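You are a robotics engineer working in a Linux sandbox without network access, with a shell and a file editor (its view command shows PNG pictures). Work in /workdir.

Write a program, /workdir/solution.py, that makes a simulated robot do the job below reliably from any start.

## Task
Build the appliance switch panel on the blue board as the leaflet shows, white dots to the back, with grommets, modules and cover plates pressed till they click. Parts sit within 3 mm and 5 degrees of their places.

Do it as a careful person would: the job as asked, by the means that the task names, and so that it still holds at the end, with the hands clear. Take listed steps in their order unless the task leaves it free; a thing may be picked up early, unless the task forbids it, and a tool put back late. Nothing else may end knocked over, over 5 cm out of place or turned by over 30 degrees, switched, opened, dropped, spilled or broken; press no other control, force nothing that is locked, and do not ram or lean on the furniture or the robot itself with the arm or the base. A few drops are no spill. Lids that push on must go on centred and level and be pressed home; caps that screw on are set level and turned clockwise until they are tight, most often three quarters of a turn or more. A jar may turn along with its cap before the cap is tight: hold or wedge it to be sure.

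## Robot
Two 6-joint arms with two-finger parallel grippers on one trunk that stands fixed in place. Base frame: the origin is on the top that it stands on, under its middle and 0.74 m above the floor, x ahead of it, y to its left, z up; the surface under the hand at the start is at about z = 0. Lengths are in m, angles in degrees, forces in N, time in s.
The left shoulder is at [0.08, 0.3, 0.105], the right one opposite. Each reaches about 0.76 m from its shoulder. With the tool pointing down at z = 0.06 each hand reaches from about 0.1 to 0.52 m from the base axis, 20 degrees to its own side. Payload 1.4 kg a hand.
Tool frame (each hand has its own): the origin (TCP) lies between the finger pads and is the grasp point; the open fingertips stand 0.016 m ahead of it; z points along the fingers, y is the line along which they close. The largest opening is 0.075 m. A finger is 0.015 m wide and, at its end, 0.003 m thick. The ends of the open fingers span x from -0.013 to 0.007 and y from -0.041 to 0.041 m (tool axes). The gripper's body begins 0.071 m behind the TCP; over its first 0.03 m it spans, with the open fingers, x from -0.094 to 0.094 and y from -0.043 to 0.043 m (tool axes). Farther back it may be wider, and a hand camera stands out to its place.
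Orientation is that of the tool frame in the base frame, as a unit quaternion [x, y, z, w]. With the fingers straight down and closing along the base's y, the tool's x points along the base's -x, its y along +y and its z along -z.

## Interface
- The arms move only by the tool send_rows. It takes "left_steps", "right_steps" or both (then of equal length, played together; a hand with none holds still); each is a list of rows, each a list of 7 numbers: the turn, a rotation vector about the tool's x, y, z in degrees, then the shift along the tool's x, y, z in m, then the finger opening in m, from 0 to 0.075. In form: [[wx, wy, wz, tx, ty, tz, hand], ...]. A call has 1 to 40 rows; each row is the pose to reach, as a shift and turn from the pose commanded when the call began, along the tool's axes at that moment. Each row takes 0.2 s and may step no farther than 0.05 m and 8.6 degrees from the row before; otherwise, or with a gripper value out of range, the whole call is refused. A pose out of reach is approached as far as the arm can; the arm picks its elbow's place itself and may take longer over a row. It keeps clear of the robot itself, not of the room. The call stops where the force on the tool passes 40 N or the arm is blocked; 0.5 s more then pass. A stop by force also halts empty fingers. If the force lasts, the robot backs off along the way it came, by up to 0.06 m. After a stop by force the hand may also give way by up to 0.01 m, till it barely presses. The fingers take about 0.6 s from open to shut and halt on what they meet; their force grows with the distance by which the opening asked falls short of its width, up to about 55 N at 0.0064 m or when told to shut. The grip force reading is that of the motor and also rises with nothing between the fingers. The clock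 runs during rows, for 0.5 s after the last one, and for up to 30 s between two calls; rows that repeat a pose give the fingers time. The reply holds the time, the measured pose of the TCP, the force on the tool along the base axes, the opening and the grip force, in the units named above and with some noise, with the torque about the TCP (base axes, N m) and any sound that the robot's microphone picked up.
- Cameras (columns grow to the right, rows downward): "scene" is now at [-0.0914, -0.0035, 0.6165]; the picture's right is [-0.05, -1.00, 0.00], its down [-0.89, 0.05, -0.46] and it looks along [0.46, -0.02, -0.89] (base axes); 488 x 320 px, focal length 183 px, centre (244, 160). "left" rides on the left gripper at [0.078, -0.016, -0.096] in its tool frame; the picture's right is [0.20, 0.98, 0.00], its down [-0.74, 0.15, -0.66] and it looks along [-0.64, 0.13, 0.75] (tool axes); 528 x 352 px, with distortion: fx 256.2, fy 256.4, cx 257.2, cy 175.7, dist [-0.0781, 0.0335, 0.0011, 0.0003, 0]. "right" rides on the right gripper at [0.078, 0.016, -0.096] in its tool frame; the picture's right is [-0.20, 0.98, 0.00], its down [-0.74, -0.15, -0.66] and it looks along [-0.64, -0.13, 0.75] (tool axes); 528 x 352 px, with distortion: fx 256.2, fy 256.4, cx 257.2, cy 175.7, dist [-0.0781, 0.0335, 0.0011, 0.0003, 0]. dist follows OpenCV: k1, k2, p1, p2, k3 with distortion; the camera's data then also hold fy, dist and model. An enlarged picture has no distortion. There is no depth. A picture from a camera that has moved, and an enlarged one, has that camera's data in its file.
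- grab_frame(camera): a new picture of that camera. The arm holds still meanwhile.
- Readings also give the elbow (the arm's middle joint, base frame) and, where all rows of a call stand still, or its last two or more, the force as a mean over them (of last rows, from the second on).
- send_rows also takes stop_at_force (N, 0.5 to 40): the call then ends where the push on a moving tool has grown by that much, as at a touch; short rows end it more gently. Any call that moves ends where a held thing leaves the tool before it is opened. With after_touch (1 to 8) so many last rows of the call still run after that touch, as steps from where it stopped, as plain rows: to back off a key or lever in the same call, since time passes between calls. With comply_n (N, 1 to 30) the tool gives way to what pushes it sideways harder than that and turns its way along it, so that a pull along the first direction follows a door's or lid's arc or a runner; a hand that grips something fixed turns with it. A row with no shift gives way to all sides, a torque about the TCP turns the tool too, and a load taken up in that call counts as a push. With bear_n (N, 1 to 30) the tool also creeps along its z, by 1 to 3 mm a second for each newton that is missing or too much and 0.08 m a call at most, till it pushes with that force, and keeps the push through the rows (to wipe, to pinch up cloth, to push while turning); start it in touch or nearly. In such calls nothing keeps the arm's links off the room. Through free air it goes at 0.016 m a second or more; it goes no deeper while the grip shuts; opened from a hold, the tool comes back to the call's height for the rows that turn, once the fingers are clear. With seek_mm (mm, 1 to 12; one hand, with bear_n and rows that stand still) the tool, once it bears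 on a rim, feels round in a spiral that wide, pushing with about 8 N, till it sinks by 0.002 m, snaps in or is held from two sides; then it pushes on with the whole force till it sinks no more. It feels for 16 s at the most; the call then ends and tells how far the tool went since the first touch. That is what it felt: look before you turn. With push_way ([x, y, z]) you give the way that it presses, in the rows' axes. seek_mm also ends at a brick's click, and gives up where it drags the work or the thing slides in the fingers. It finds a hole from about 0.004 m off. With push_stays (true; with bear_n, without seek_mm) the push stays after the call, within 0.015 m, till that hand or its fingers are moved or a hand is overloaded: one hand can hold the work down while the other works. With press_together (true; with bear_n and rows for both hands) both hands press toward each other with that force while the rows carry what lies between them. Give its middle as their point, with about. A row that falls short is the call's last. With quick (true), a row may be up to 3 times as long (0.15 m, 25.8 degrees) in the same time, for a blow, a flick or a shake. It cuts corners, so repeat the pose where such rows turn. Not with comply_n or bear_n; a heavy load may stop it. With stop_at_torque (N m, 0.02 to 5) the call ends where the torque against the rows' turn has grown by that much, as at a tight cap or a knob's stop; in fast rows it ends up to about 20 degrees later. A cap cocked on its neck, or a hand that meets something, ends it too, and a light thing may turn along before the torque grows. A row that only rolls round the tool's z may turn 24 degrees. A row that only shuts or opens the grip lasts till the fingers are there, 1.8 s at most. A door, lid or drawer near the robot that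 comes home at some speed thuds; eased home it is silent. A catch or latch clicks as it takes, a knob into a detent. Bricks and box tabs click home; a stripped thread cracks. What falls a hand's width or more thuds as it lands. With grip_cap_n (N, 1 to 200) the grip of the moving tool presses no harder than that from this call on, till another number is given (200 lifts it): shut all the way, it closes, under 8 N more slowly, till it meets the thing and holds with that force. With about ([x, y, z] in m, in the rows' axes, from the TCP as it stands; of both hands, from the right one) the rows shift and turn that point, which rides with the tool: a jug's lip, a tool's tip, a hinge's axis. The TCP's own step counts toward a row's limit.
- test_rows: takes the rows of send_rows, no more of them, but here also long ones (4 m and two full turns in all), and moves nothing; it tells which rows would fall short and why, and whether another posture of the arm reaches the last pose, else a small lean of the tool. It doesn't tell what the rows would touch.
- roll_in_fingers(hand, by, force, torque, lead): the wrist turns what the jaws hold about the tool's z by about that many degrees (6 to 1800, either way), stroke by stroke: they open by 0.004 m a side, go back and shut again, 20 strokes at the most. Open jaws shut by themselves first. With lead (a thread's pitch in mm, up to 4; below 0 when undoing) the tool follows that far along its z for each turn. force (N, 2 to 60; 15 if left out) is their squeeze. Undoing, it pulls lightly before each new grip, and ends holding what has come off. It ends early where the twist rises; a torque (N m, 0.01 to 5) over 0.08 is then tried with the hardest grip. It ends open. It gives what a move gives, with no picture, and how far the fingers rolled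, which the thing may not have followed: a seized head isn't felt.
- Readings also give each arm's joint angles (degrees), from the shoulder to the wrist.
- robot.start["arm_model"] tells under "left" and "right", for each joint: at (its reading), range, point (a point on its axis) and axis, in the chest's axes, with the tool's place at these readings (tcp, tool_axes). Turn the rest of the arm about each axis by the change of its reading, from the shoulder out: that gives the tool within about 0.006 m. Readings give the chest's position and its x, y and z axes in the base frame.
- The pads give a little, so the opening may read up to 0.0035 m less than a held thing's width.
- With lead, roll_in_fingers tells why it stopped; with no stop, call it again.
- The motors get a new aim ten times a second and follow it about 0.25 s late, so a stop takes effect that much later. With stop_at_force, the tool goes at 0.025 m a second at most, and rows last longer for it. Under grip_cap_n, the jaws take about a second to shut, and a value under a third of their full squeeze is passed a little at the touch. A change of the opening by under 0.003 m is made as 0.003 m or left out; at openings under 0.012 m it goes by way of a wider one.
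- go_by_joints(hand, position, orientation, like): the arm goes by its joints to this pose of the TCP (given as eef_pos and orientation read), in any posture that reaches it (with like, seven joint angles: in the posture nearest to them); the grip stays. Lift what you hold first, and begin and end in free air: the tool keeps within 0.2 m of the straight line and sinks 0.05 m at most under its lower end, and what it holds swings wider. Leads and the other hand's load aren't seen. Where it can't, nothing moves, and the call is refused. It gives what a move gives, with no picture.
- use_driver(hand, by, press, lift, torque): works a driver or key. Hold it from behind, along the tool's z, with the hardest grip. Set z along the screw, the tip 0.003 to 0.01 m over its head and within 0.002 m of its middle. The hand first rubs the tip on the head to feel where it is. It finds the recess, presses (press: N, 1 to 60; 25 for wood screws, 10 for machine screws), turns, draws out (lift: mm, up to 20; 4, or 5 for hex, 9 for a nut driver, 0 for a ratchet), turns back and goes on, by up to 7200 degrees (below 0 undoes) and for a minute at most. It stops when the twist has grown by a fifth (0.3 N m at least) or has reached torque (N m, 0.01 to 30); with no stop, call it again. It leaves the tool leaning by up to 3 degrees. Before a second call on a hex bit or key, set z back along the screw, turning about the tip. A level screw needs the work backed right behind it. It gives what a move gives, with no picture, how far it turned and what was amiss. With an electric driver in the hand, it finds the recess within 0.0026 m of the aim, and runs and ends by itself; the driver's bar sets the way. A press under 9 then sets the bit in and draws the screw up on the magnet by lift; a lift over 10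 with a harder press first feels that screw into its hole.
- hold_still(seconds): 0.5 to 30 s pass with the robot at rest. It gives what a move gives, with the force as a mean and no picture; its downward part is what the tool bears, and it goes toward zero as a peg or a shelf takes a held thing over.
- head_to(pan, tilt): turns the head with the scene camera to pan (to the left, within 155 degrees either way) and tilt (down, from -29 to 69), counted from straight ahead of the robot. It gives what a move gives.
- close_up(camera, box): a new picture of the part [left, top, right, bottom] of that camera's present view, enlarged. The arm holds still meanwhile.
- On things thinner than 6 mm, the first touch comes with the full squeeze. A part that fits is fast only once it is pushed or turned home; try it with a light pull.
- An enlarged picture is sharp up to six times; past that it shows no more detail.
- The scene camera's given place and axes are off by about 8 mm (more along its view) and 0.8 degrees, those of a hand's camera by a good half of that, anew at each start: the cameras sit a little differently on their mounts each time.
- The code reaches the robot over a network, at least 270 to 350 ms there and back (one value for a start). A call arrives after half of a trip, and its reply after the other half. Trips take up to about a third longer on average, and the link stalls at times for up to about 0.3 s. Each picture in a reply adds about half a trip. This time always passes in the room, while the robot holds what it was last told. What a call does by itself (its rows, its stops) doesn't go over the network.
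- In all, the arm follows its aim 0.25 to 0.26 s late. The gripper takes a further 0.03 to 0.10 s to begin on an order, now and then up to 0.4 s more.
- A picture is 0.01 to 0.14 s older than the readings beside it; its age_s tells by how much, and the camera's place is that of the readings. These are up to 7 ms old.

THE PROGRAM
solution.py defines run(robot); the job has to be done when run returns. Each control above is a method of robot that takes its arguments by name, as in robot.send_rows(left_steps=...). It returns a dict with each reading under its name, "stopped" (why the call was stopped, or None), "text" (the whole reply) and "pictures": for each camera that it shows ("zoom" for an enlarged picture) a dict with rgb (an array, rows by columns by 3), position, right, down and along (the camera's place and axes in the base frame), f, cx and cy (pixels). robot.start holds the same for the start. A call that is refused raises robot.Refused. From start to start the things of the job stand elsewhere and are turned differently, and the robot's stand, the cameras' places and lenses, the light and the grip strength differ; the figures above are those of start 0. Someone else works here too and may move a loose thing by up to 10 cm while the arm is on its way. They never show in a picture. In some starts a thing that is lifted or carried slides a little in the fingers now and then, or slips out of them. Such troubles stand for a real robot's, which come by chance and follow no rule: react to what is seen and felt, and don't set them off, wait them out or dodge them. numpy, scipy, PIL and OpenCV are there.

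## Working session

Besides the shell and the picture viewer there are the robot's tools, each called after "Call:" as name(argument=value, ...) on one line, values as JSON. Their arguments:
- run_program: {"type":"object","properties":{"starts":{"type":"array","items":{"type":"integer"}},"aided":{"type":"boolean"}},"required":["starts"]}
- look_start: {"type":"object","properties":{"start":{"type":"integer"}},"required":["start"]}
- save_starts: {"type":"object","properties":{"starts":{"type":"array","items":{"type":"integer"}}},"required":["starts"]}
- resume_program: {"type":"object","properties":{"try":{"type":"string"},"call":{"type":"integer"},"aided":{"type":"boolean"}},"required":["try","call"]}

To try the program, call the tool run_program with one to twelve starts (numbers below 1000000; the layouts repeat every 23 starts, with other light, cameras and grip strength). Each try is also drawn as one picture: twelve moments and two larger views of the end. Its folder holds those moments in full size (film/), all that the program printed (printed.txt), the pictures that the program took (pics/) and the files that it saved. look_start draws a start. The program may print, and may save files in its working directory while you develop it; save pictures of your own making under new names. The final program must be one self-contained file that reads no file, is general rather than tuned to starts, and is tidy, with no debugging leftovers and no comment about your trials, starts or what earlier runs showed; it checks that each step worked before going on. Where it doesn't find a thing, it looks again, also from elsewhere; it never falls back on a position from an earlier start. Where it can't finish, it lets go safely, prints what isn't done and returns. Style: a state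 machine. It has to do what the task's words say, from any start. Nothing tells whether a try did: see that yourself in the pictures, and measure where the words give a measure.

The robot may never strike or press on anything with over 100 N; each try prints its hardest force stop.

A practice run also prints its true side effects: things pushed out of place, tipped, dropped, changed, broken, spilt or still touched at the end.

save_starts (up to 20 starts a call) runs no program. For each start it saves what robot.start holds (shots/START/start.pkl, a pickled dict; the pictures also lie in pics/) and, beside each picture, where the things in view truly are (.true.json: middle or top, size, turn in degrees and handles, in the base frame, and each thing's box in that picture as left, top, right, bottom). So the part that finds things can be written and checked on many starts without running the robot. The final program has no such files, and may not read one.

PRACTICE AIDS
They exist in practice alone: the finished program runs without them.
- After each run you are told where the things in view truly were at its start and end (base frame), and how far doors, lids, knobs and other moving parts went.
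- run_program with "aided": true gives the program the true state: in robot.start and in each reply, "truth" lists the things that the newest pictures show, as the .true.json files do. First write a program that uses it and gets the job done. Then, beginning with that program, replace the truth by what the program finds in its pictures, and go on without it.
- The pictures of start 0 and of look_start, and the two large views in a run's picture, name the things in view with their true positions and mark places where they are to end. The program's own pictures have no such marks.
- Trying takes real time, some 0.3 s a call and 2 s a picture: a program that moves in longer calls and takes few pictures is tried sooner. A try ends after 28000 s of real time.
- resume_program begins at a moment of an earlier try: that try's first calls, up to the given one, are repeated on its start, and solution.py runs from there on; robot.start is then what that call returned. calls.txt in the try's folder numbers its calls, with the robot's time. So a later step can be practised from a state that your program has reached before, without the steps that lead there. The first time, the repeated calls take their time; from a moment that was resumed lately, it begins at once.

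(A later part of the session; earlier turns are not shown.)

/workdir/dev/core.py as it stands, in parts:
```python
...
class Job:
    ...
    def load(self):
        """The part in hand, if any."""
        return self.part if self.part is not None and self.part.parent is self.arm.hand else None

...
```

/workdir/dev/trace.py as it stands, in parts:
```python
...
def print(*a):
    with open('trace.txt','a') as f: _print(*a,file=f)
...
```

```bash
cd /workdir; ls dev; cat dev/build.py; cat dev/drop2.py; cat dev/trace.py; cat dev/ev.py; cat dev/brief.py; ls -t | head -20
```

```text
D4.pkl
__pycache__
ba.py
ba2.py
ba3.py
brief.py
build.py
cal1.py
cal4.pkl
cal5.py
cal5_011_start1.pkl
cal5_011_start13.pkl
cal5_011_start4.pkl
cal6.py
core.py
core_old.py
cover.py
cover2.py
db.py
db2.py
db3.py
dbg.py
dd.py
drop.py
drop2.py
e1.py
e2.py
e3.py
e4.py
ed.py
ev.py
fing.py
fr1.py
h1.py
h2.py
h3.py
h4.py
kin0.py
lay.py
leaf.py
leaf2.py
lg.py
mod0.py
mot0.py
mot1.py
opt.py
ov.py
pw.py
r1.py
rec.py
rp.py
selfD.pkl
selfan.py
selfan2.py
selfmap.py
selfmap2.py
sh.py
show.py
stiff.py
sup.py
t1.py
t10.py
t11.py
t12.py
t13.py
t14.py
t15.py
t16.py
t17.py
t18.py
t19.py
t2.py
t3.py
t4.py
t5.py
t6.py
t7.py
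t8.py
t9.py
trace.py
truth.py
vis0.py
x1.py
"""build.py [extra dev files...]: concatenates src/*.py (+ extras) into solution.py; always writes dev/core.py"""
import sys,glob
core='\n\n'.join(open(f).read() for f in sorted(glob.glob('/workdir/src/*.py')))
open('/workdir/dev/core.py','w').write(core)
open('/workdir/solution.py','w').write(core+''.join('\n\n'+open('/workdir/dev/'+f).read() for f in sys.argv[1:]))
_DROPS=5
def _meddle(J,robot):
    seed=int(abs(robot.start['right_joint angles'][1])*10+abs(robot.start['head pan, tilt'][0])*100); rng=np.random.default_rng(seed)
    steps={int(rng.choice(g)) for g in ([0,1,2,3],[4,5,6,7],[8,9,10,11],[12,13,14],[15,16])}
    if _RESUME: steps={s for s in steps if s>len(J.fitted)}
    def carry(f=J.carry):
        n=len(J.fitted)
        if n in steps and J.plan.on_board:
            steps.discard(n); a=J.arm; k=J.part.kind
            up,on=J.planner.route(J.hand_at(k.hover-k.seat),0,J.part); a.travel(up,20); u=rng.uniform(.05,1.0); j0=a.joints
            a.travel([j0+(on[0]-j0)*u],20)
            a.asked=J.plan.grip.width+12; a.send([a.aim]*2+[a.aim@shift(*rng.normal(size=2)*4,0)]); a.grip(0)
            raise Setback('DROP %s'%J.part.middle.round())
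        return f()
    J.carry=carry
_STOP=globals().get('_STOP',17); _RESUME=globals().get('_RESUME')
def _trace(J,robot):
    for st in State:
        n=st.name.lower()
        if hasattr(J,n):
            def w(f=getattr(J,n),n=n):
                robot.tag=n
                if n=='choose' and len(J.fitted)>=_STOP: return State.FINISH
                if n in('choose','recover','search'): robot.chk[len(robot.log),n]=_dump(J)
                x=''
                if n=='approach': g=J.plan.grip; x='%s at %s side %d lean %d%s%s'%(J.part,J.part.pose[:3,3].round(),heading(g.hold),np.degrees(np.arccos(-g.hold[2,2])),'' if J.plan.on_board else ' RELAY','' if J.arm is J.fitter else ' LEFT')+(' FALLEN t%.0f w%.0f pick%.0f put%.0f ->t%.0f %s'%(tilt(J.part.pose),g.width,lean_of(J.part.pose@g.hold),lean_of(J.plan.goal@g.hold),tilt(J.plan.goal),J.plan.goal[:2,3].round()) if J.part.fallen else '')
                if n=='carry': x='open %.1f in hand %s'%(J.arm.opening,off(J.present_grip.hold,J.plan.grip.hold)*_U)
                if n=='release': x='F %s'%[round(max(l[2].get('right_contact_force',[0,0,0])[2] for l in robot.log[-3:]))]
                print('[%d t%.0f] %s %s'%(len(robot.log),J.arm.reply['clock'],n,x))
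                r=f()
                if n=='search': print('   missing',[str(t) for t in J.world.missing()])
                return r
            setattr(J,n,w)
    def watch(f=J.watch):
        e=f(); s=[x['r'][3] for x in _FITS if x['i']==len(robot.log)-1][::2]
        print('     %d'%(len(robot.log)-1),e*_U,'F',np.array(J.arm.reply['right_contact_force']),np.array(s)); return e
    J.watch=watch
    if '_meddle' in globals(): _meddle(J,robot)
_print=print
def print(*a):
    with open('trace.txt','a') as f: _print(*a,file=f)
def run(robot):
    robot=Rec(robot)
    try:
        if _RESUME: J=_load(_b64.b85decode(_RESUME[1]),robot); state=State[_RESUME[0].upper()]
        else: J=Job(robot); state=State.PREPARE
        _trace(J,robot); J.run(state); _print('fitted',len(J.fitted),'calls',len(robot.log))
    finally: robot.save()

def _best(s,h,f=Hunt.best):
    r=f(s,h); print('L%d '%(len(_REC[0].log)-1)+(' '.join('%.2f t%.0f'%(l.score,tilt(l.pose)) for l in r[:3])+' @%d,%d,%d'%tuple(apply(r[0].pose,s.shape.middle)) if r else '-')); return r
Hunt.best=_best
"""ev.py run [starts]: only the unusual lines"""
import sys,subprocess,glob,re
ss=sys.argv[2:] or sorted((d.split('start')[1] for d in glob.glob(f'/workdir/runs/{sys.argv[1]}_*')),key=int)
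for s in ss:
    print('==',s); n=0
    for l in subprocess.run(['python3','brief.py',f'{sys.argv[1]}:{s}'],capture_output=True,text=True).stdout.split('\n'):
        if '<' in l or 'RELAY' in l and 'cover' not in l or 'LEFT' in l:
            l=re.sub(r'c\(o\d+ x0.0 z0.0 r0\)|\d+:rec |\d+:sea ?|\(right hand\)|>> |in row \d+ ','',l); l=re.sub(r'<(\w+): the arm was stopped on its way \(.*?\)>',r'<\1 stop>',l).replace('the held thing left the tool','LEFT-TOOL')
            n+=1
            if n<8: print(re.sub(r' +',' ',l)[:420])
"""brief.py run [from to]: compact trace"""
import sys,glob,re
from sh import rundir
d=rundir(sys.argv[1]); out=''; a,b=(map(int,sys.argv[2:4]) if len(sys.argv)>2 else (0,99999)); i=0; prev=''
for l in open(d+'/trace.txt'):
    l=l.rstrip(); m=re.match(r'\[(\d+) t\d+\] (\w+) *(.*)',l); w=re.match(r' +(\d+) \[(.*?)\]',l)
    if m: i=int(m[1])
    if not a<=i<=b or l.startswith(('....','Not done')) or 'missing []' in l: continue
    if m:
        if m[2]=='approach': out+='\n%d %s'%(i,m[3].replace(' side 0','').replace(' lean 0',''))
        elif m[2]=='carry':
            v=[float(x) for x in re.findall(r'-?[\d.]+',m[3])]; out+=' c(o%.0f x%.1f z%.1f r%.0f)'%(v[0],v[4],v[6],max(map(abs,v[1:4])))
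        elif m[2]=='release': out+=' F%.0f'%float(re.findall(r'-?[\d.]+',m[3])[-1])
        elif m[2] not in('choose','grasp','press','check'): out+=' %d:%s'%(i,m[2][:3])
        prev=m[2]
    elif w:
        v=[float(x) for x in w[2].split()]
        out+='.' if prev=='align' else ' (%.1f %.1f %.1f)'%tuple(v[3:])
    elif 'heard' in l and '|' not in l: out+=' '+l.split('heard:')[1].strip().upper()
    else: out+=' <'+re.sub(r' +',' ',l.replace('right hand out of reach, approached as far as the arm can','OOR').replace('; the commanded pose is now the measured one','')).strip()[:130]+'>'
print(re.sub(r' +',' ',out))
dev
solution.py
runs
cache
src_v5
pics
src
src_v4
src_v3
src_v2
src_v1
mont.py
shots
start0
```

```bash
cd /workdir; cp -r src src_v6; python3 dev/build.py rec.py opt.py trace.py drop2.py; cat dev/opt.py; cat dev/rec.py; python3 -c "import solution"; df -h /workdir | tail -1; du -sh runs
```

```text
_STOP=17
import pickle as _pk, time as _time, sys as _sys, io as _io, zlib as _zl, base64 as _b64
np.set_printoptions(precision=2,suppress=True,linewidth=200)
_U=np.r_[[1/DEG]*3,[1]*3]
_FITS=[]; _REC=[]
def _name(shape):
    for k in KINDS+(STAND,):
        if k.shape is shape: return k.name
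    for k in KINDS:
        if len(shape.corners)>=len(k.shape.corners) and np.allclose(shape.corners[:len(k.shape.corners)],k.shape.corners) and np.allclose(shape.edges[:len(k.shape.edges)],k.shape.edges): return k.name
    return float(2*abs(shape.corners[0,1]))
_vi,_vm=View.__init__,View.match
def _init(s,p):
    _vi(s,p); s.index=len(_REC[0].log)-1 if _REC else -1
def _match(s,shape,pose,cov,scene):
    r=_vm(s,shape,pose,cov,scene); f=_sys._getframe(1)
    if f.f_code.co_name!='refined': _FITS.append(dict(i=s.index,by=f.f_code.co_name+'<'+f.f_back.f_code.co_name,shape=_name(shape),pose=pose,cov=cov,scene=[(_name(a),b) for a,b in scene],r=tuple(r)))
    return r
View.__init__,View.match=_init,_match
def _slim(r): return {**r,'pictures':{c:{a:b for a,b in p.items() if a!='rgb'} for c,p in (r.get('pictures') or {}).items()}}
class Rec:
    """records every call"""
    def __init__(s,robot): s._r=robot; s.start=robot.start; s.log=[]; s.Refused=robot.Refused; s.tag=''; _REC[:]=[s]; _FITS.clear(); s.chk={}
    def __getattr__(s,n):
        def f(**k):
            r=getattr(s._r,n)(**k); s.log.append((n,k,_slim(r),s.tag))
            ex=[x for x in r.get('text','').split('\n') if x and not x.startswith(('left_','right_','chest','head','clock','left joints','right joints','stops so far'))]
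            if ex and n not in('close_up','grab_frame','test_rows'): print('   >>',len(s.log)-1,' | '.join(ex)[:300])
            return r
        return f
    def save(s): _pk.dump((s.start,s.log),open('log.pkl','wb')); _pk.dump(_FITS,open('fits.pkl','wb')); _pk.dump(s.chk,open('chk.pkl','wb'))
def _dump(J):
    """the job's state, with classes, kinds and the robot by name"""
    G=globals(); names={id(v):k for k,v in G.items() if isinstance(v,(Kind,type,Shape)) and not k.startswith('_') and (not isinstance(v,type) or v.__module__==Job.__module__)}
    class P(_pk.Pickler):
        def persistent_id(s,o):
            if o is J.robot: return 'robot'
            if isinstance(o,View): return ('view',o.focal,tuple(o.centre),tuple(o.size))
            return names.get(id(o))
    b=_io.BytesIO(); keep=[a.reply for a in(J.fitter,J.helper)]
    for a in(J.fitter,J.helper): a.reply={k:v for k,v in a.reply.items() if k not in('pictures','truth','arm_model')}
    P(b).dump({k:v for k,v in J.__dict__.items() if not callable(v) or k=='robot'})
    J.fitter.reply,J.helper.reply=keep
    return _zl.compress(b.getvalue(),1)
def _load(data,robot):
    class Un(_pk.Unpickler):
        def persistent_load(s,p):
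            if p=='robot': return robot
            if isinstance(p,tuple):
                v=View.__new__(View); v.focal,v.centre,v.size=p[1],np.array(p[2]),np.array(p[3]); return v
            return globals()[p]
    J=Job.__new__(Job); J.__dict__.update(Un(_io.BytesIO(_zl.decompress(data))).load()); return J
def kind_of(n):
    for k,w in((BOARD,'mounting board'),(YOKE,'grid yoke'),(SWITCH,'switch module'),(CARRIER,'fuse carrier'),(FUSE,'fuse module'),(BLANK,'blank module'),(GROMMET,'cable grommet'),(COVER,'brass cover')):
        if w in n: return k
/dev/vda        252G  8.3G   73G  11% /
4.7G	runs
```

Call:
run_program(starts=[23,3,15,7])

```text
start 23: the program ran to its end; ended at 2211 s after 1379 calls; force stops 0; side effects: none; picture: runs/032_start23/film.png
truly, at the start (base frame, m): blue mounting board middle [0.323, -0.138, 0.033], turned -93.0 degrees; grid yoke middle [0.131, 0.005, 0.004], turned -109.0 degrees; grid yoke middle [0.287, 0.116, 0.004], turned -114.0 degrees; brown fuse carrier middle [0.158, -0.27, 0.011], turned -90.0 degrees; black fuse carrier middle [0.151, -0.201, 0.011], turned -94.0 degrees; red fuse carrier middle [0.227, -0.284, 0.011], turned -89.0 degrees; brass cover plate middle [0.406, 0.078, 0.008], turned -84.0 degrees; cable grommet middle [0.5, -0.19, 0.008], turned -88.0 degrees; brass cover plate middle [0.496, 0.121, 0.008], turned -90.0 degrees; red switch module middle [0.401, -0.344, 0.019], turned -95.0 degrees; green switch module middle [0.293, -0.283, 0.019], turned -110.0 degrees; blue switch module middle [0.475, -0.418, 0.019], turned -118.0 degrees; yellow switch module middle [0.286, -0.397, 0.019], turned -88.0 degrees; grey blank module middle [0.405, -0.278, 0.018], turned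 -84.0 degrees; white fuse module middle [0.336, -0.347, 0.018], turned -92.0 degrees; white fuse module middle [0.373, -0.428, 0.018], turned -101.0 degrees
truly, at the end (base frame, m): blue mounting board middle [0.323, -0.138, 0.033], turned -93.0 degrees; brown fuse carrier middle [0.284, -0.123, 0.078], turned -92.0 degrees; black fuse carrier middle [0.282, -0.15, 0.078], turned -92.0 degrees; red fuse carrier middle [0.28, -0.178, 0.078], turned -92.0 degrees; brass cover plate middle [0.363, -0.14, 0.064], turned -93.0 degrees; brass cover plate middle [0.283, -0.136, 0.064], turned -93.0 degrees; red switch module middle [0.365, -0.098, 0.063], turned -93.0 degrees; green switch module middle [0.363, -0.126, 0.063], turned -92.0 degrees; blue switch module middle [0.362, -0.154, 0.063], turned -93.0 degrees; yellow switch module middle [0.361, -0.182, 0.063], turned -93.0 degrees; grey blank module middle [0.285, -0.094, 0.062], turned -93.0 degrees; white fuse module middle [0.284, -0.122, 0.062], turned -92.0 degrees; white fuse module middle [0.281, -0.178, 0.062], turned -92.0 degrees; white fuse module middle [0.282, -0.15, 0.062], turned -93.0 degrees; walnut parquet block middle [0.23, 0.3, 0.009], turned -90.0 degrees; black sample frame middle [0.326, 0.54, 0.018], turned -90.0 degrees
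fitted 17 calls 1379

start 3: the program ran to its end; ended at 2785 s after 1559 calls; force stops 0; side effects: none; picture: runs/032_start3/film.png
truly, at the start (base frame, m): blue mounting board middle [0.339, -0.136, 0.033], turned -88.0 degrees; grid yoke middle [0.104, -0.018, 0.004], turned -108.0 degrees; grid yoke middle [0.264, 0.082, 0.004], turned -86.0 degrees; black fuse carrier middle [0.175, -0.161, 0.011], turned -104.0 degrees; red fuse carrier middle [0.217, -0.317, 0.011], turned -113.0 degrees; brass cover plate middle [0.398, 0.078, 0.008], turned -86.0 degrees; cable grommet middle [0.404, -0.278, 0.008], turned -113.0 degrees; brass cover plate middle [0.488, 0.093, 0.008], turned -85.0 degrees; red switch module middle [0.477, -0.339, 0.019], turned -65.0 degrees; green switch module middle [0.322, -0.271, 0.019], turned -96.0 degrees; blue switch module middle [0.501, -0.414, 0.019], turned -61.0 degrees; yellow switch module middle [0.319, -0.392, 0.019], turned -114.0 degrees; grey blank module middle [0.391, -0.325, 0.018], turned -88.0 degrees; white fuse module middle [0.298, -0.321, 0.018], turned -75.0 degrees; white fuse module middle [0.406, -0.377, 0.018], turned -109.0 degrees; white fuse module middle [0.335, -0.442, 0.018], turned -89.0 degrees
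truly, at the end (base frame, m): blue mounting board middle [0.338, -0.134, 0.033], turned -88.0 degrees; grid yoke middle [0.378, -0.132, 0.06], turned -88.0 degrees; grid yoke middle [0.298, -0.136, 0.06], turned -88.0 degrees; brown fuse carrier middle [0.297, -0.122, 0.078], turned -88.0 degrees; black fuse carrier middle [0.299, -0.15, 0.078], turned -87.0 degrees; red fuse carrier middle [0.299, -0.177, 0.078], turned 93.0 degrees; brass cover plate middle [0.378, -0.133, 0.064], turned -88.0 degrees; brass cover plate middle [0.298, -0.136, 0.064], turned -89.0 degrees; red switch module middle [0.376, -0.091, 0.063], turned -88.0 degrees; green switch module middle [0.377, -0.119, 0.063], turned -88.0 degrees; blue switch module middle [0.378, -0.147, 0.063], turned -87.0 degrees; yellow switch module middle [0.379, -0.175, 0.063], turned -87.0 degrees; grey blank module middle [0.296, -0.094, 0.062], turned -87.0 degrees; white fuse module middle [0.298, -0.15, 0.062], turned -87.0 degrees; white fuse module middle [0.3, -0.178, 0.062], turned 92.0 degrees; white fuse module middle [0.297, -0.122, 0.062], turned -88.0 degrees
fitted 17 calls 1559

start 15: the program ran to its end; ended at 2554 s after 1359 calls; force stops 0; side effects: none; picture: runs/032_start15/film.png
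truly, at the start (base frame, m): blue mounting board middle [0.316, -0.14, 0.033], turned -86.0 degrees; grid yoke middle [0.213, 0.119, 0.004], turned -101.0 degrees; grid yoke middle [0.307, 0.091, 0.004], turned -84.0 degrees; brown fuse carrier middle [0.141, -0.267, 0.011], turned -128.0 degrees; black fuse carrier middle [0.136, -0.193, 0.011], turned -101.0 degrees; brass cover plate middle [0.41, 0.062, 0.008], turned -93.0 degrees; cable grommet middle [0.481, -0.211, 0.008], turned -87.0 degrees; brass cover plate middle [0.49, 0.075, 0.008], turned -90.0 degrees; red switch module middle [0.404, -0.333, 0.019], turned -86.0 degrees; green switch module middle [0.32, -0.279, 0.019], turned -87.0 degrees; blue switch module middle [0.412, -0.453, 0.019], turned -86.0 degrees; yellow switch module middle [0.32, -0.39, 0.019], turned -95.0 degrees; grey blank module middle [0.383, -0.285, 0.018], turned -90.0 degrees; white fuse module middle [0.324, -0.34, 0.018], turned -82.0 degrees; white fuse module middle [0.421, -0.406, 0.018], turned -79.0 degrees; white fuse module middle [0.328, -0.456, 0.018], turned -103.0 degrees
truly, at the end (base frame, m): blue mounting board middle [0.316, -0.14, 0.033], turned -85.0 degrees; brown fuse carrier middle [0.274, -0.13, 0.078], turned -85.0 degrees; black fuse carrier middle [0.276, -0.158, 0.078], turned -85.0 degrees; red fuse carrier middle [0.279, -0.186, 0.078], turned -85.0 degrees; brass cover plate middle [0.355, -0.137, 0.064], turned -86.0 degrees; brass cover plate middle [0.276, -0.144, 0.064], turned -85.0 degrees; red switch module middle [0.352, -0.095, 0.063], turned -86.0 degrees; green switch module middle [0.354, -0.123, 0.063], turned -85.0 degrees; blue switch module middle [0.357, -0.151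, 0.063], turned -85.0 degrees; yellow switch module middle [0.359, -0.179, 0.063], turned -85.0 degrees; grey blank module middle [0.272, -0.102, 0.062], turned -86.0 degrees; white fuse module middle [0.275, -0.13, 0.062], turned -85.0 degrees; white fuse module middle [0.279, -0.185, 0.062], turned -85.0 degrees; white fuse module middle [0.277, -0.157, 0.062], turned -85.0 degrees; walnut parquet block middle [0.23, 0.3, 0.009], turned -90.0 degrees; black sample frame middle [0.326, 0.54, 0.018], turned -90.0 degrees
fitted 17 calls 1359

start 7: the program ran to its end; ended at 3318 s after 1632 calls; force stops 1, the hardest at 63 N; side effects: none; picture: runs/032_start7/film.png
truly, at the start (base frame, m): blue mounting board middle [0.321, -0.143, 0.033], turned -96.0 degrees; grid yoke middle [0.187, 0.059, 0.004], turned -80.0 degrees; grid yoke middle [0.276, 0.114, 0.004], turned -95.0 degrees; brown fuse carrier middle [0.315, -0.441, 0.011], turned -83.0 degrees; black fuse carrier middle [0.126, -0.19, 0.011], turned -98.0 degrees; red fuse carrier middle [0.235, -0.341, 0.011], turned -90.0 degrees; brass cover plate middle [0.402, 0.061, 0.008], turned -92.0 degrees; cable grommet middle [0.502, -0.27, 0.008], turned -107.0 degrees; brass cover plate middle [0.484, 0.085, 0.008], turned -87.0 degrees; red switch module middle [0.422, -0.328, 0.019], turned -91.0 degrees; green switch module middle [0.309, -0.285, 0.019], turned -90.0 degrees; blue switch module middle [0.484, -0.363, 0.019], turned -88.0 degrees; yellow switch module middle [0.308, -0.398, 0.019], turned -93.0 degrees; grey blank module middle [0.481, -0.208, 0.018], turned -61.0 degrees; white fuse module middle [0.294, -0.34, 0.018], turned -65.0 degrees; white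 fuse module middle [0.41, -0.38, 0.018], turned -119.0 degrees
truly, at the end (base frame, m): blue mounting board middle [0.321, -0.143, 0.033], turned -96.0 degrees; brown fuse carrier middle [0.283, -0.126, 0.078], turned -95.0 degrees; black fuse carrier middle [0.28, -0.154, 0.078], turned 85.0 degrees; red fuse carrier middle [0.277, -0.181, 0.078], turned -94.0 degrees; brass cover plate middle [0.361, -0.147, 0.064], turned -96.0 degrees; brass cover plate middle [0.281, -0.139, 0.064], turned -96.0 degrees; red switch module middle [0.365, -0.106, 0.063], turned -94.0 degrees; green switch module middle [0.362, -0.133, 0.063], turned -95.0 degrees; blue switch module middle [0.359, -0.161, 0.063], turned -95.0 degrees; yellow switch module middle [0.357, -0.189, 0.063], turned -95.0 degrees; grey blank module middle [0.285, -0.098, 0.062], turned 84.0 degrees; white fuse module middle [0.28, -0.153, 0.062], turned -95.0 degrees; white fuse module middle [0.277, -0.181, 0.062], turned -95.0 degrees; white fuse module middle [0.283, -0.125, 0.062], turned -95.0 degrees; walnut parquet block middle [0.23, 0.3, 0.009], turned -90.0 degrees; walnut parquet block middle [0.3, 0.3, 0.009], turned -90.0 degrees
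fitted 17 calls 1632
```

```bash
cd /workdir/dev; export OMP_NUM_THREADS=1; for s in 7 23; do echo == $s; python3 brief.py 032:$s | grep -E "FALLEN|DROP|<" | cut -c1-900; done
```

```text
== 7
59 black grommet at [ 226. -407. 0.] <CARRY: DROP [ 304. -363. 76.]> 75:rec <RECOVER: the black grommet has slipped out> 76:sea 76:hun <L82 2.16 t1 2.03 t8 1.99 t13 @305,-365,7> <L89 2.22 t0 @305,-365,8> 91:sea 91:hun <L97 2.21 t1 @304,-365,7> <L104 2.20 t0 @305,-365,7> 106:sea
106 black grommet at [ 500. -270. 0.] side 119 c(o26 x0.3 z0.6 r0) 126:ali... 131:ins (-0.1 0.2 1.1) SNAP F28 148:hun <L154 2.22 t1 @305,-365,7> <L161 2.22 t0 2.06 t27 @305,-365,7> 163:sea 163:hun <L169 2.18 t1 2.08 t5 1.98 t11 @304,-365,7> <L176 2.16 t0 2.00 t28 1.98 t49 @304,-365,7> 178:sea 178:hun <L184 2.20 t1 @304,-365,7> <L191 2.22 t1 @305,-365,7> 193:sea 193:hun <L199 2.20 t0 @304,-365,7> <L206 2.19 t1 @305,-365,7> 208:sea 208:hun <L214 2.21 t1 2.05 t7 @304,-365,7> <L221 2.18 t1 @305,-365,7> 223:sea 223:hun <L229 2.22 t1 2.11 t6 @304,-365,7> <L236 2.18 t1 1.99 t47 @305,-365,8> 238:sea
238 black grommet at [ 305. -366. 1.] lean 18 RELAY FALLEN t1 w27 pick17 put18 ->t0 [ 360. -330.] <APPROACH: the fingers meet something at the black grommet> 244:rec 245:sea 245:hun <L252 2.22 t1 2.09 t6 @304,-365,7> <L259 2.21 t0 2.03 t26 @305,-365,7> 261:sea 261:hun <L267 2.18 t0 @304,-365,7> <L274 2.18 t1 2.02 t26 @305,-365,7> 276:sea 276:hun <L282 2.20 t1 2.02 t6 @304,-365,7> <L289 2.20 t0 2.01 t48 @305,-365,7> 291:sea 291:hun <L297 2.19 t1 2.09 t6 @304,-365,7> <L304 2.23 t0 @305,-365,7> 306:sea
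306 black grommet at [ 305. -366. -0.] side 165 lean 18 <APPROACH: the black grommet is not where it was> 318:rec 319:sea 319:hun <L327 2.30 t2 2.16 t6 @304,-365,7> <L334 2.35 t1 @305,-364,7> 336:sea
336 black grommet at [ 305. -365. 0.] side -150 lean 6 <APPROACH: the fingers meet something at the black grommet> 342:rec 343:sea
343 black grommet at [ 305. -365. 0.] side -150 lean 6 <APPROACH: the fingers meet something at the black grommet> 351:rec 352:sea 352:hun <L359 2.29 t0 2.19 t6 @304,-364,7> <L366 2.38 t1 @305,-364,7> 368:sea
520 green switch at [ 306. -284. 0.] <CARRY: DROP [ 315. -267. 85.]> 539:rec <RECOVER: the green switch has slipped out> 540:sea 540:hun <L546 2.08 t1 @318,-265,18> <L553 2.17 t0 @319,-266,19> 555:sea
677 grey blank at [ 479. -206. -0.] <CARRY: DROP [ 422. -161. 109.]> 698:rec <RECOVER: the grey blank has slipped out> 699:sea 699:hun <L705 1.99 t79 @526,-155,19> <L712 2.01 t78 @527,-155,19> 713:sea
713 grey blank at [ 544. -156. 16.] side -90 lean 59 RELAY FALLEN t78 w27 pick18 put45 ->t15 [ 390. -450.] c(o26 x-0.1 z-0.2 r0) 733:set 741:sea 741:hun <L748 2.14 t0 @392,-447,15> <L755 2.14 t1 @394,-447,15> 757:sea
823 white fuse at [ 174. -342. 0.] <APPROACH: the white fuse is not where it was> 827:rec 828:sea
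843 white fuse at [ 154. -437. -0.] lean 6 <>> 852 stopped in row 1 (right hand): the force on the tool passed its limit at 63 N (the readings are from after the stop)> c(o35 x0.0 z0.0 r0) 860:ali... 865:ins (0.1 -0.1 1.4) SNAP F20
999 black carrier at [ 124. -190. -0.] side -90 <CARRY: DROP [ 203. -147. 99.]> 1015:rec <RECOVER: the black carrier has slipped out> 1016:sea 1016:hun <L1022 1.50 t29 1.47 t29 1.43 t37 @85,-210,12> <L1029 1.56 t82 1.53 t34 1.50 t70 @36,-169,12> <L1036 -> <L1043 -> <L1050 1.64 t82 1.47 t90 @35,-168,10> <L1056 1.81 t80 1.64 t63 1.62 t71 @35,-169,10> <L1062 1.55 t25 @89,-282,14> <L1069 1.89 t80 @34,-171,7> 1070:sea
1185 black carrier at [ 45. -174. 6.] side 14 lean 90 RELAY FALLEN t80 w22 pick17 put30 ->t90 [ 332. -362.] c(o21 x-0.2 z1.0 r1) 1203:set 1212:sea 1212:hun <L1219 1.99 t91 @340,-371,8> <L1226 2.04 t90 @341,-368,10> 1227:sea
1227 black carrier at [ 333. -361. 11.] side 90 lean 75 RELAY FALLEN t90 w18 pick15 put30 ->t45 [ 390. -357.] c(o18 x0.5 z-0.2 r1) 1247:set 1261:sea 1261:hun <L1268 2.04 t79 @390,-340,12> <L1275 2.03 t80 2.03 t64 1.85 t53 @390,-337,8> 1276:sea
1276 black carrier at [ 391. -349. 7.] side 90 lean 50 RELAY FALLEN t80 w18 pick30 put50 ->t0 [ 391. -349.] c(o18 x0.1 z-0.5 r0) 1290:set 1297:sea 1297:hun <L1304 2.15 t77 @395,-332,7> <L1311 2.10 t76 1.95 t84 @395,-332,7> 1312:sea
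1312 black carrier at [ 406. -336. 5.] side 180 lean 44 RELAY FALLEN t76 w28 pick32 put45 ->t0 [ 390. -330.] c(o28 x0.0 z0.0 r0) 1329:set 1338:sea 1338:hun <L1345 2.16 t0 2.05 t30 2.00 t28 @392,-335,8> <L1352 2.14 t6 2.08 t2 1.98 t4 @393,-333,9> 1354:sea
1427 brass cover at [398. 63. -0.] lean 11 <CARRY: DROP [400. -20. 106.]> 1443:rec <RECOVER: the brass cover has slipped out> 1444:sea 1444:hun <L1450 1.95 t22 @410,-47,17> <L1457 2.06 t21 @410,-47,15> 1458:sea
1458 brass cover at [408. -50. 8.] side -90 lean 24 RELAY FALLEN t21 w20 pick3 put24 ->t0 [ 390. -330.] c(o20 x-0.1 z0.1 r0) 1475:set 1488:sea 1488:hun <L1495 2.47 t0 @389,-331,6> <L1502 2.44 t0 @389,-332,7> 1504:sea
== 23
336 steel yoke at [275. 121. -0.] lean 6 <CARRY: DROP [298. 78. 82.]> 355:rec <RECOVER: the steel yoke has slipped out> 356:sea 356:hun <L362 2.15 t1 @289,73,3> <L369 2.26 t1 @289,73,1> 371:sea
487 blue switch at [ 471. -411. -0.] <CARRY: DROP [ 452. -316. 93.]> 504:rec <RECOVER: the blue switch has slipped out> 505:sea 505:hun <L511 2.17 t0 @467,-318,19> <L518 2.20 t0 @467,-319,17> 520:sea
647 white fuse at [ 331. -342. -0.] <CARRY: DROP [ 336. -239. 101.]> 664:rec <RECOVER: the white fuse has slipped out> 665:sea 665:hun <L671 -> <L678 -> <L685 2.26 t86 @326,-351,12> <L692 2.15 t86 2.03 t92 @326,-351,12> 693:sea
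693 white fuse at [ 322. -368. 11.] side 180 lean 60 RELAY FALLEN t86 w42 pick26 put45 ->t15 [ 330. -360.] c(o41 x0.5 z0.0 r0) 712:set 730:sea 730:hun <L737 2.18 t1 @329,-360,17> <L744 2.20 t0 @330,-360,18> 746:sea
963 black carrier at [ 143. -198. -0.] side -90 <CARRY: DROP [ 180. -172. 76.]> 979:rec <RECOVER: the black carrier has slipped out> 980:sea 980:hun <L986 2.13 t89 @182,-157,7> <L993 1.75 t94 1.57 t70 @182,-156,7> 994:sea
1023 black carrier at [ 182. -168. 9.] side -120 lean 90 RELAY FALLEN t94 w22 pick30 put30 ->t90 [ 387. -270.] c(o21 x-0.8 z0.4 r0) 1037:set 1046:sea 1046:hun <L1053 2.11 t90 @398,-269,8> <L1060 2.11 t89 @399,-268,6> 1061:sea
1061 black carrier at [ 388. -269. 6.] lean 75 RELAY FALLEN t89 w28 pick14 put30 ->t45 [ 390. -302.] c(o28 x0.7 z0.5 r0) 1084:set 1092:sea 1092:hun <L1099 2.19 t62 2.15 t77 2.01 t54 @389,-318,6> <L1106 2.11 t77 2.02 t27 2.00 t21 @390,-316,9> 1107:sea
1107 black carrier at [ 391. -305. 7.] side 180 lean 44 RELAY FALLEN t77 w28 pick32 put45 ->t0 [ 391. -305.] c(o28 x0.0 z0.0 r0) 1127:set 1137:sea 1137:hun <L1144 2.09 t0 2.03 t6 2.02 t6 @389,-307,10> <L1151 2.09 t0 2.00 t7 1.99 t33 @389,-307,9> 1153:sea
1229 brass cover at [393. 86. 0.] lean 18 <CARRY: DROP [389. 73. 66.]> 1250:rec <RECOVER: the brass cover has slipped out> 1251:sea 1251:hun <L1257 2.22 t1 @387,73,6> <L1264 2.48 t1 @387,72,6> 1266:sea
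```

View /workdir/runs/032_start7/film.png

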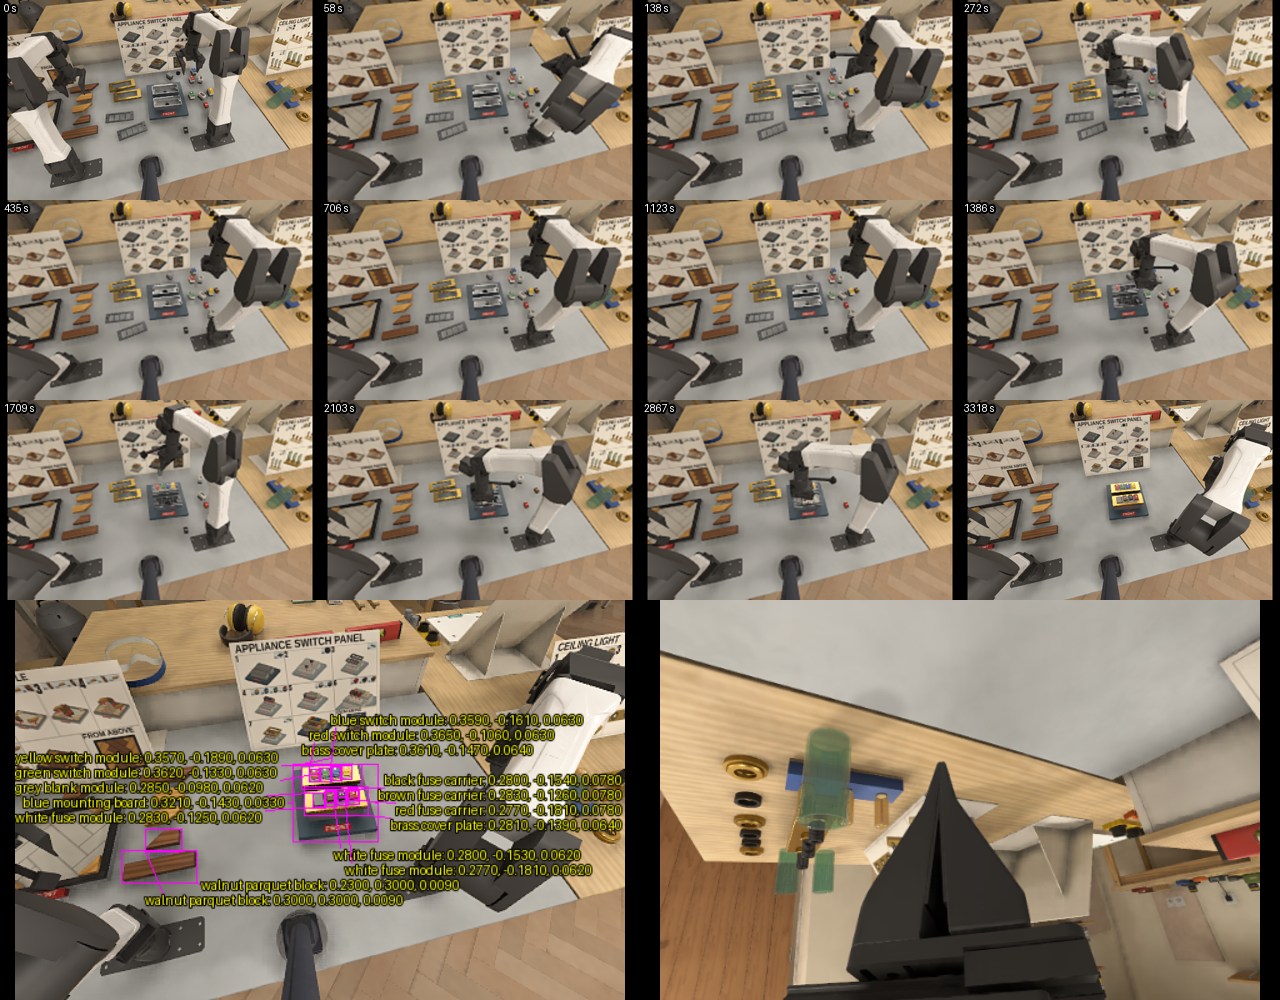

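```bash
cd /workdir/dev; export OMP_NUM_THREADS=1; cat lg.py | head -30; python3 - <<'E'
import pickle,numpy as np
s,log=pickle.load(open('/workdir/runs/032_start7/log.pkl','rb'))
for i in range(843,858):
    n,k,r,t=log[i]
    if n=='send_rows':
        rows=k.get('right_steps'); print(i,t,len(rows),np.round(rows[-1],4),'pos',r['right_eef_pos'],'F',r['right_contact_force'],'T',r['right_wrist_torque'],'o',r['right_opening'],r['right_grip_force'],r['stopped'], r['right_joint angles'])
    else: print(i,n,t)
print(log[852][2]['text'])
E
python3 brief.py 032:7 360 420
```

```text
from dbg import *
st,L=load(rundir(sys.argv[1]).split('/')[-1]); a,b=map(int,sys.argv[2].split(':'))
for i in range(a,b):
    n,k,r,tag=L[i]
    if 'right_eef_pos' not in r: continue
    s=k.get('right_steps'); o={x:y for x,y in k.items() if 'steps' not in x and x!='push_way'}
    print(i,tag,n,len(s) if s else '',(np.array(s[-1])*([1]*3+[1e3]*4)).round(1) if s else '',o or '','t%.1f'%r['clock'],np.array(r['right_eef_pos'])*1e3,'F',np.array(r['right_contact_force']),'o%.1f'%(r['right_opening']*1e3),'g',r['right_grip_force'],r['stopped'] or '')
if len(sys.argv)>3: print(L[int(sys.argv[3])][2]['text'],L[int(sys.argv[3])][2].keys())
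843 test_rows approach
844 approach 14 [-3.22644e+01 -3.17292e+01  9.39389e+01 -9.13000e-02  2.42600e-01
  1.20700e-01  4.76000e-02] pos [0.1541, -0.4451, 0.0845] F [-0.8, 0.7, -0.6] T [0.01, 0.06, -0.02] o 0.0475 0.1 None [-45.8, -22.8, 0.0, 131.4, 71.9, 86.5, -93.8]
845 close_up approach
846 approach 4 [-0.0019 -0.2292  0.3486  0.0018  0.0053  0.0211  0.0476] pos [0.148, -0.4417, 0.0631] F [0.3, -0.7, 0.1] T [-0.01, 0.02, 0.01] o 0.0475 0.1 None [-46.4, -23.6, 0.0, 136.8, 67.5, 86.6, -94.1]
847 approach 3 [ 0.1307 -0.2663 -0.1267 -0.0009 -0.0014 -0.0003  0.0476] pos [0.1483, -0.4414, 0.0626] F [-0.7, 0.5, 0.5] T [0.01, -0.03, 0.03] o 0.0475 0.1 None [-46.8, -23.5, 0.0, 136.8, 67.5, 86.1, -94.5]
848 close_up approach
849 approach 4 [ 0.1976  0.149   0.0692 -0.0012 -0.0011  0.0214  0.0476] pos [0.1524, -0.4424, 0.0435] F [0.4, -0.6, 0.6] T [0.0, 0.0, 0.01] o 0.0475 0.2 None [-45.9, -22.0, 0.0, 140.3, 62.0, 86.1, -93.7]
850 approach 3 [-0.2076  0.2263 -0.0658 -0.0011  0.0024  0.0021  0.0476] pos [0.1512, -0.4392, 0.0407] F [0.1, -1.0, -0.5] T [0.02, 0.02, 0.02] o 0.0475 0.1 None [-45.5, -22.4, 0.0, 141.2, 61.8, 86.2, -93.4]
851 close_up approach
852 grasp 5 [-0.  0.  0.  0.  0. -0.  0.] pos [0.1511, -0.44, 0.0442] F [0.3, 2.5, 0.9] T [-0.01, -0.04, -0.07] o 0.0354 58.1 stopped in row 1 (right hand): the force on the tool passed its limit at 63 N (the readings are from after the stop); the commanded pose is now the measured one [-45.8, -22.0, 0.0, 140.1, 62.7, 86.0, -93.0]
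853 grasp 5 [-0. -0. -0. -0.  0.  0.  0.] pos [0.1513, -0.4396, 0.0441] F [0.3, -0.6, 0.5] T [0.01, -0.04, 0.0] o 0.0354 57.8 None [-45.6, -22.5, 0.0, 140.4, 62.5, 86.0, -92.8]
854 grasp 3 [-0.0039 -0.001   0.     -0.0002 -0.0024 -0.01    0.    ] pos [0.1514, -0.4401, 0.0523] F [-0.6, 1.1, -1.1] T [0.0, -0.04, 0.0] o 0.0354 57.9 None [-45.7, -22.4, 0.0, 138.6, 64.7, 86.0, -92.8]
855 grasp 3 [ 0.3636  0.0365  0.0937  0.0004 -0.002  -0.0019  0.    ] pos [0.1526, -0.4422, 0.0544] F [0.0, 1.2, 0.0] T [-0.04, -0.02, -0.02] o 0.0354 57.6 None [-45.9, -22.1, 0.0, 137.8, 65.0, 86.0, -93.0]
856 close_up grasp
857 test_rows carry
clock: 1995.1
left_eef_pos: [0.176, 0.4388, 0.1972]
left_orientation: [-0.411, 0.885, 0.09, 0.198]
left_contact_force: [0.6, -0.2, 0.7]
left_mean force: [-0.11, -0.67, 0.13]
left_wrist_torque: [0.0, -0.03, 0.01]
left_opening: 0.0751
left_grip_force: 0.1
left_joint angles: [-50.4, -30.2, 0.0, 110.5, 74.6, 89.6, -0.4]
left_elbow: [-0.012, 0.2129, 0.3332]
right_eef_pos: [0.1511, -0.44, 0.0442]
right_orientation: [-0.4, 0.916, 0.019, 0.03]
right_contact_force: [0.3, 2.5, 0.9]
right_mean force: [0.36, 3.29, 15.46]
right_wrist_torque: [-0.01, -0.04, -0.07]
right_opening: 0.0354
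right_grip_force: 58.1
right_joint angles: [-45.8, -22.0, 0.0, 140.1, 62.7, 86.0, -93.0]
right_elbow: [0.0051, -0.2429, 0.3499]
right joints allow a turn about the tool's z of: [230.0, -20.0]
chest position: [0.0, 0.0, 0.105]
chest axes: [[1.0, 0.0, 0.0], [0.0, 1.0, 0.0], [0.0, 0.0, 1.0]]
head pan, tilt: [-13.7, 55.7]
stops so far: 1, the hardest at 63 N
stopped in row 1 (right hand): the force on the tool passed its limit at 63 N (the readings are from after the stop); the commanded pose is now the measured one
 368:sea
368 black grommet at [ 305. -365. 0.] side 150 lean 6 c(o26 x-0.5 z0.1 r0) 390:ali... 396:ins (-0.1 -0.2 1.2) SNAP F12
410 steel yoke at [183. 60. 0.]
```

```bash
cd /workdir/dev; export OMP_NUM_THREADS=1; python3 sh.py 032:7 3 0.7 846:856; for s in 3 15; do echo == $s; python3 brief.py 032:$s | grep -E "FALLEN|DROP|<" | cut -c1-700; done
```

```text
2
== 3
105 black grommet at [ 398. -276. -0.] <CARRY: DROP [ 375. -249. 88.]> 131:rec <RECOVER: the black grommet has slipped out> 132:sea 132:hun <L140 1.98 t89 1.82 t87 @380,-246,11> <L147 1.92 t91 1.74 t46 1.73 t165 @380,-248,14> 148:sea
148 black grommet at [ 385. -242. 14.] side 90 lean 60 RELAY FALLEN t91 w27 pick31 put45 ->t15 [ 270. -480.] <GRASP: the fingers have missed the black grommet> 161:rec 162:sea
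162 black grommet at [ 386. -241. 13.] side 90 lean 60 RELAY FALLEN t90 w27 pick31 put45 ->t15 [ 270. -480.] <APPROACH: the black grommet is not where it was> 167:rec 168:sea 168:hun <L176 1.78 t59 1.71 t120 1.64 t133 @386,-242,13> <L183 2.15 t59 @386,-244,11> 184:sea
184 black grommet at [ 391. -240. 8.] side 29 lean 37 RELAY FALLEN t59 w27 pick31 put37 ->t0 [ 270. -480.] c(o26 x0.1 z0.5 r0) 202:set 216:sea 216:hun <L224 2.61 t1 @272,-480,6> <L235 2.59 t1 2.45 t21 @273,-480,6> 237:sea
369 steel yoke at [180. -0. 0.] c(o49 x-0.8 z-0.2 r1) 385:ali... 397:ins (0.8 0.2 0.2) F4 <>> 411 stopped in row 3 (right hand): the held thing left the tool> (0.5 0.3 -0.5)
414 steel yoke at [259. 85. 0.] c(o49 x0.6 z-0.3 r0) 430:ali... 440:ins (-0.7 -0.1 -0.1) F4 <>> 449 stopped in row 3 (right hand): the held thing left the tool> (0.3 0.2 -0.6)
491 green switch at [ 315. -270. 0.] c(o35 x0.8 z0.8 r0) 509:ali. c(o35 x0.0 z0.0 r0) 512:ali... 517:ins (-0.6 0.6 23.0) <INSERT: the green switch has jammed> 521:rec 522:sea c(o35 x0.0 z0.0 r0) 525:ali... 530:ins (-0.1 -1.6 4.1) SNAP F26
601 yellow switch at [ 311. -390. -0.] <CARRY: DROP [ 361. -318. 98.]> 621:rec <RECOVER: the yellow switch has slipped out> 622:sea 622:hun <L629 1.90 t89 1.90 t74 1.78 t65 @362,-296,12> <L636 1.91 t83 1.81 t94 1.78 t113 @363,-298,15> 637:sea
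637 yellow switch at [ 365. -280. 13.] side 180 lean 59 RELAY FALLEN t83 w42 pick23 put45 ->t15 [ 360. -420.] c(o41 x0.7 z-0.9 r1) 653:set 667:sea 667:hun <L674 2.03 t1 @361,-421,18> <L682 1.99 t2 @362,-421,17> 684:sea
727 grey blank at [ 387. -338. 0.] c(o41 x0.4 z-0.9 r0) 746:ali... 751:ins (-0.3 -0.3 1.8) SNAP F19 <>> 765 stopped in row 5 (right hand): the held thing left the tool>
847 white fuse at [ 397. -376. 0.] <CARRY: DROP [ 370. -289. 94.]> 869:rec <RECOVER: the white fuse has slipped out> 870:sea 870:hun <L876 2.04 t93 1.96 t110 1.94 t103 @401,-264,14> <L883 1.91 t85 1.78 t76 1.71 t56 @400,-263,12> 884:sea
884 white fuse at [ 404. -281. 11.] lean 74 RELAY FALLEN t85 w42 pick10 put45 ->t30 [ 359. -391.] c(o41 x1.2 z-0.5 r1) 899:set 912:sea 912:hun <L919 2.21 t0 @357,-386,17> <L927 2.24 t0 @357,-386,16> 929:sea
997 brown carrier at [ 226. -385. -0.] side 180 lean 10 c(o28 x-0.2 z-0.3 r0) 1010:ali... 1020:ins (0.7 1.3 11.4) <INSERT: the brown carrier has jammed> 1029:rec 1030:sea c(o28 x0.0 z0.0 r0) 1033:ali... 1041:ins (0.5 -0.4 0.5) F5 (-0.4 -0.5 0.2)
1057 black carrier at [ 168. -158. 0.] c(o28 x1.5 z1.2 r0) 1071:ali... 1078:ins (0.3 -0.4 10.9) <INSERT: the black carrier has jammed> 1083:rec 1084:sea c(o28 x0.0 z0.0 r0) 1087:ali... 1098:ins (-0.1 0.9 -1.4) F4 <>> 1108 stopped in row 3 (right hand): the held thing left the tool> (0.4 0.0 -0.1)
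1113 red carrier at [ 209. -315. -0.] <CARRY: DROP [ 274. -267. 98.]> 1131:rec <RECOVER: the red carrier has slipped out> 1132:sea 1132:hun <L1138 1.81 t178 1.67 t106 1.66 t170 @263,-306,14> <L1145 1.87 t178 1.84 t168 1.83 t116 @263,-310,14> 1146:sea
1170 red carrier at [ 264. -311. 26.] lean 135 RELAY FALLEN t179 w28 pick46 put30 ->t105 [ 335. -382.] <APPROACH: the fingers meet something at the red carrier> 1176:rec 1177:sea
1195 red carrier at [ 264. -309. 24.] lean 135 RELAY FALLEN t179 w28 pick46 put30 ->t105 [ 335. -382.] <APPROACH: the fingers meet something at the red carrier> 1202:rec 1203:sea 1203:hun <L1210 1.77 t178 1.70 t111 1.67 t169 @263,-307,14> <L1217 1.88 t179 1.87 t164 1.81 t112 @262,-310,13> 1218:sea
1244 red carrier at [ 263. -311. 25.] side 180 lean 150 RELAY FALLEN t179 w28 pick31 put45 ->t105 [ 305. -412.] c(o28 x0.6 z-0.8 r0) 1260:set 1267:sea 1267:hun <L1274 2.09 t69 2.05 t77 @304,-413,6> <L1281 2.15 t77 @306,-411,7> 1282:sea
1282 red carrier at [ 316. -409. 5.] side 180 lean 37 RELAY FALLEN t77 w28 pick40 put37 ->t0 [ 316. -409.] c(o28 x-0.8 z0.3 r0) 1297:set 1311:sea 1311:hun <L1318 1.85 t1 @317,-407,11> <L1325 2.00 t1 1.85 t8 @317,-407,11> 1327:sea
1364 brass cover at [394. 79. -1.] lean 6 c(o59 x0.0 z0.0 r0) <>> 1388 stopped in row 4 (right hand): the held thing left the tool> <CARRY: the arm was stopped on its way (stopped in row 4 (right hand): the held thing left the tool)> 1389:rec <RECOVER: the brass cover has slipped out> 1390:sea 1390:hun <L1396 2.21 t1 @395,80,7> <L1403 2.36 t1 @395,79,7> 1405:sea
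1448 brass cover at [484. 93. -0.] side 180 lean 19 <CARRY: DROP [469. 45. 93.]> 1470:rec <RECOVER: the brass cover has slipped out> 1471:sea 1471:hun <L1477 2.10 t1 @474,42,6> <L1484 2.18 t1 @475,43,11> 1486:sea
1486 brass cover at [476. 44. 1.] side 180 lean 19 c(o59 x-0.3 z-0.0 r0) 1507:ali... 1516:ins (1.1 0.8 9.9) <INSERT: the brass cover has jammed> 1526:rec 1527:sea c(o59 x0.0 z0.0 r0) 1530:ali.... 1542:ins (-0.3 -0.2 -0.5) SNAP F16 1556:fin
== 15
166 steel yoke at [308. 93. 0.] lean 6 <CARRY: DROP [313. -13. 94.]> 189:rec <RECOVER: the steel yoke has slipped out> 190:sea 190:hun <L196 1.90 t11 @320,2,16> <L203 2.15 t11 @320,2,16> 204:sea
204 steel yoke at [321. 2. 12.] lean 6 RELAY FALLEN t11 w50 pick5 put6 ->t0 [ 240. -450.] c(o50 x-0.0 z-1.0 r0) 218:set 228:sea 228:hun <L235 2.19 t1 @239,-449,3> <L242 2.22 t1 @239,-449,3> 244:sea
244 steel yoke at [ 239. -450. 0.] side 180 c(o50 x-0.0 z-0.8 r0) 258:ali... 268:ins (-0.5 -0.6 0.2) F5 <>> 276 stopped in row 3 (right hand): the held thing left the tool> (-0.3 -0.4 -0.3)
280 red switch at [ 403. -332. 0.] <CARRY: DROP [ 402. -230. 97.]> 299:rec <RECOVER: the red switch has slipped out> 300:sea 300:hun <L307 2.04 t79 @447,-283,16> <L314 2.03 t78 @446,-281,18> 315:sea
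322 red switch at [ 447. -263. 15.] side -90 lean 45 RELAY FALLEN t78 w27 pick33 put45 ->t0 [ 240. -450.] <APPROACH: the fingers meet something at the red switch> 329:rec 330:sea
330 red switch at [ 446. -263. 17.] side 90 lean 45 RELAY FALLEN t79 w27 pick34 put45 ->t0 [ 240. -450.] c(o26 x-0.2 z0.6 r0) 354:set 369:sea 369:hun <L376 2.01 t0 @241,-449,18> <L383 1.94 t1 1.77 t9 1.74 t8 @240,-449,19> 385:sea
432 green switch at [ 320. -277. -0.] c(o35 x0.6 z0.6 r0) 449:ali... 455:ins (0.3 -0.2 1.6) SNAP F20 <>> 469 stopped in row 5 (right hand): the held thing left the tool>
553 grey blank at [ 378. -292. -0.] <CARRY: DROP [ 372. -280. 103.]> 574:rec <RECOVER: the grey blank has slipped out> 575:sea 575:hun <L582 2.05 t86 2.00 t1 @409,-285,10> <L589 2.24 t85 @407,-285,12> 590:sea <missing ['white fuse']>
621 grey blank at [ 400. -270. 11.] side 180 lean 60 RELAY FALLEN t85 w42 pick25 put45 ->t15 [ 390. -300.] c(o41 x-0.1 z-0.6 r1) 639:set 645:sea 650:hun <L656 2.12 t1 @386,-299,17> <L663 2.12 t0 @387,-299,17> 665:sea
870 brown carrier at [ 269. -361. 0.] side 180 c(o28 x-0.3 z-0.1 r0) 884:ali... 889:ins (-0.3 -0.1 0.6) F5 <>> 897 stopped in row 3 (right hand): the held thing left the tool> (-0.4 -0.5 0.3)
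904 black carrier at [ 134. -190. -0.] side -90 <CARRY: DROP [ 175. -158. 84.]> 920:rec <RECOVER: the black carrier has slipped out> 921:sea 921:hun <L927 2.04 t4 1.95 t24 1.91 t18 @172,-159,9> <L934 2.02 t1 1.92 t29 1.91 t27 @171,-159,8> 936:sea
966 black carrier at [ 172. -159. -2.] RELAY FALLEN t0 w28 pick0 put0 ->t0 [ 330. -270.] c(o28 x-0.6 z-0.8 r0) 981:set 995:sea 995:hun <L1002 2.15 t0 2.02 t28 2.01 t7 @332,-269,9> <L1009 2.05 t14 2.03 t1 2.02 t39 @332,-268,12> 1011:sea
1011 black carrier at [ 333. -269. -0.] <APPROACH: the fingers meet something at the black carrier> 1018:rec 1019:sea
1141 brass cover at [409. 66. -0.] lean 6 <CARRY: DROP [410. 3. 110.]> 1169:rec <RECOVER: the brass cover has slipped out> 1170:sea 1170:hun <L1176 2.03 t21 @422,-9,16> <L1183 2.08 t22 @421,-10,17> 1184:sea
1184 brass cover at [419. -11. 10.] side -90 lean 24 RELAY FALLEN t22 w20 pick2 put24 ->t0 [ 390. -300.] c(o20 x0.0 z0.0 r0) 1201:set 1215:sea 1215:hun <L1222 2.48 t0 @389,-302,6> <L1229 2.37 t0 @389,-302,7> 1231:sea
```

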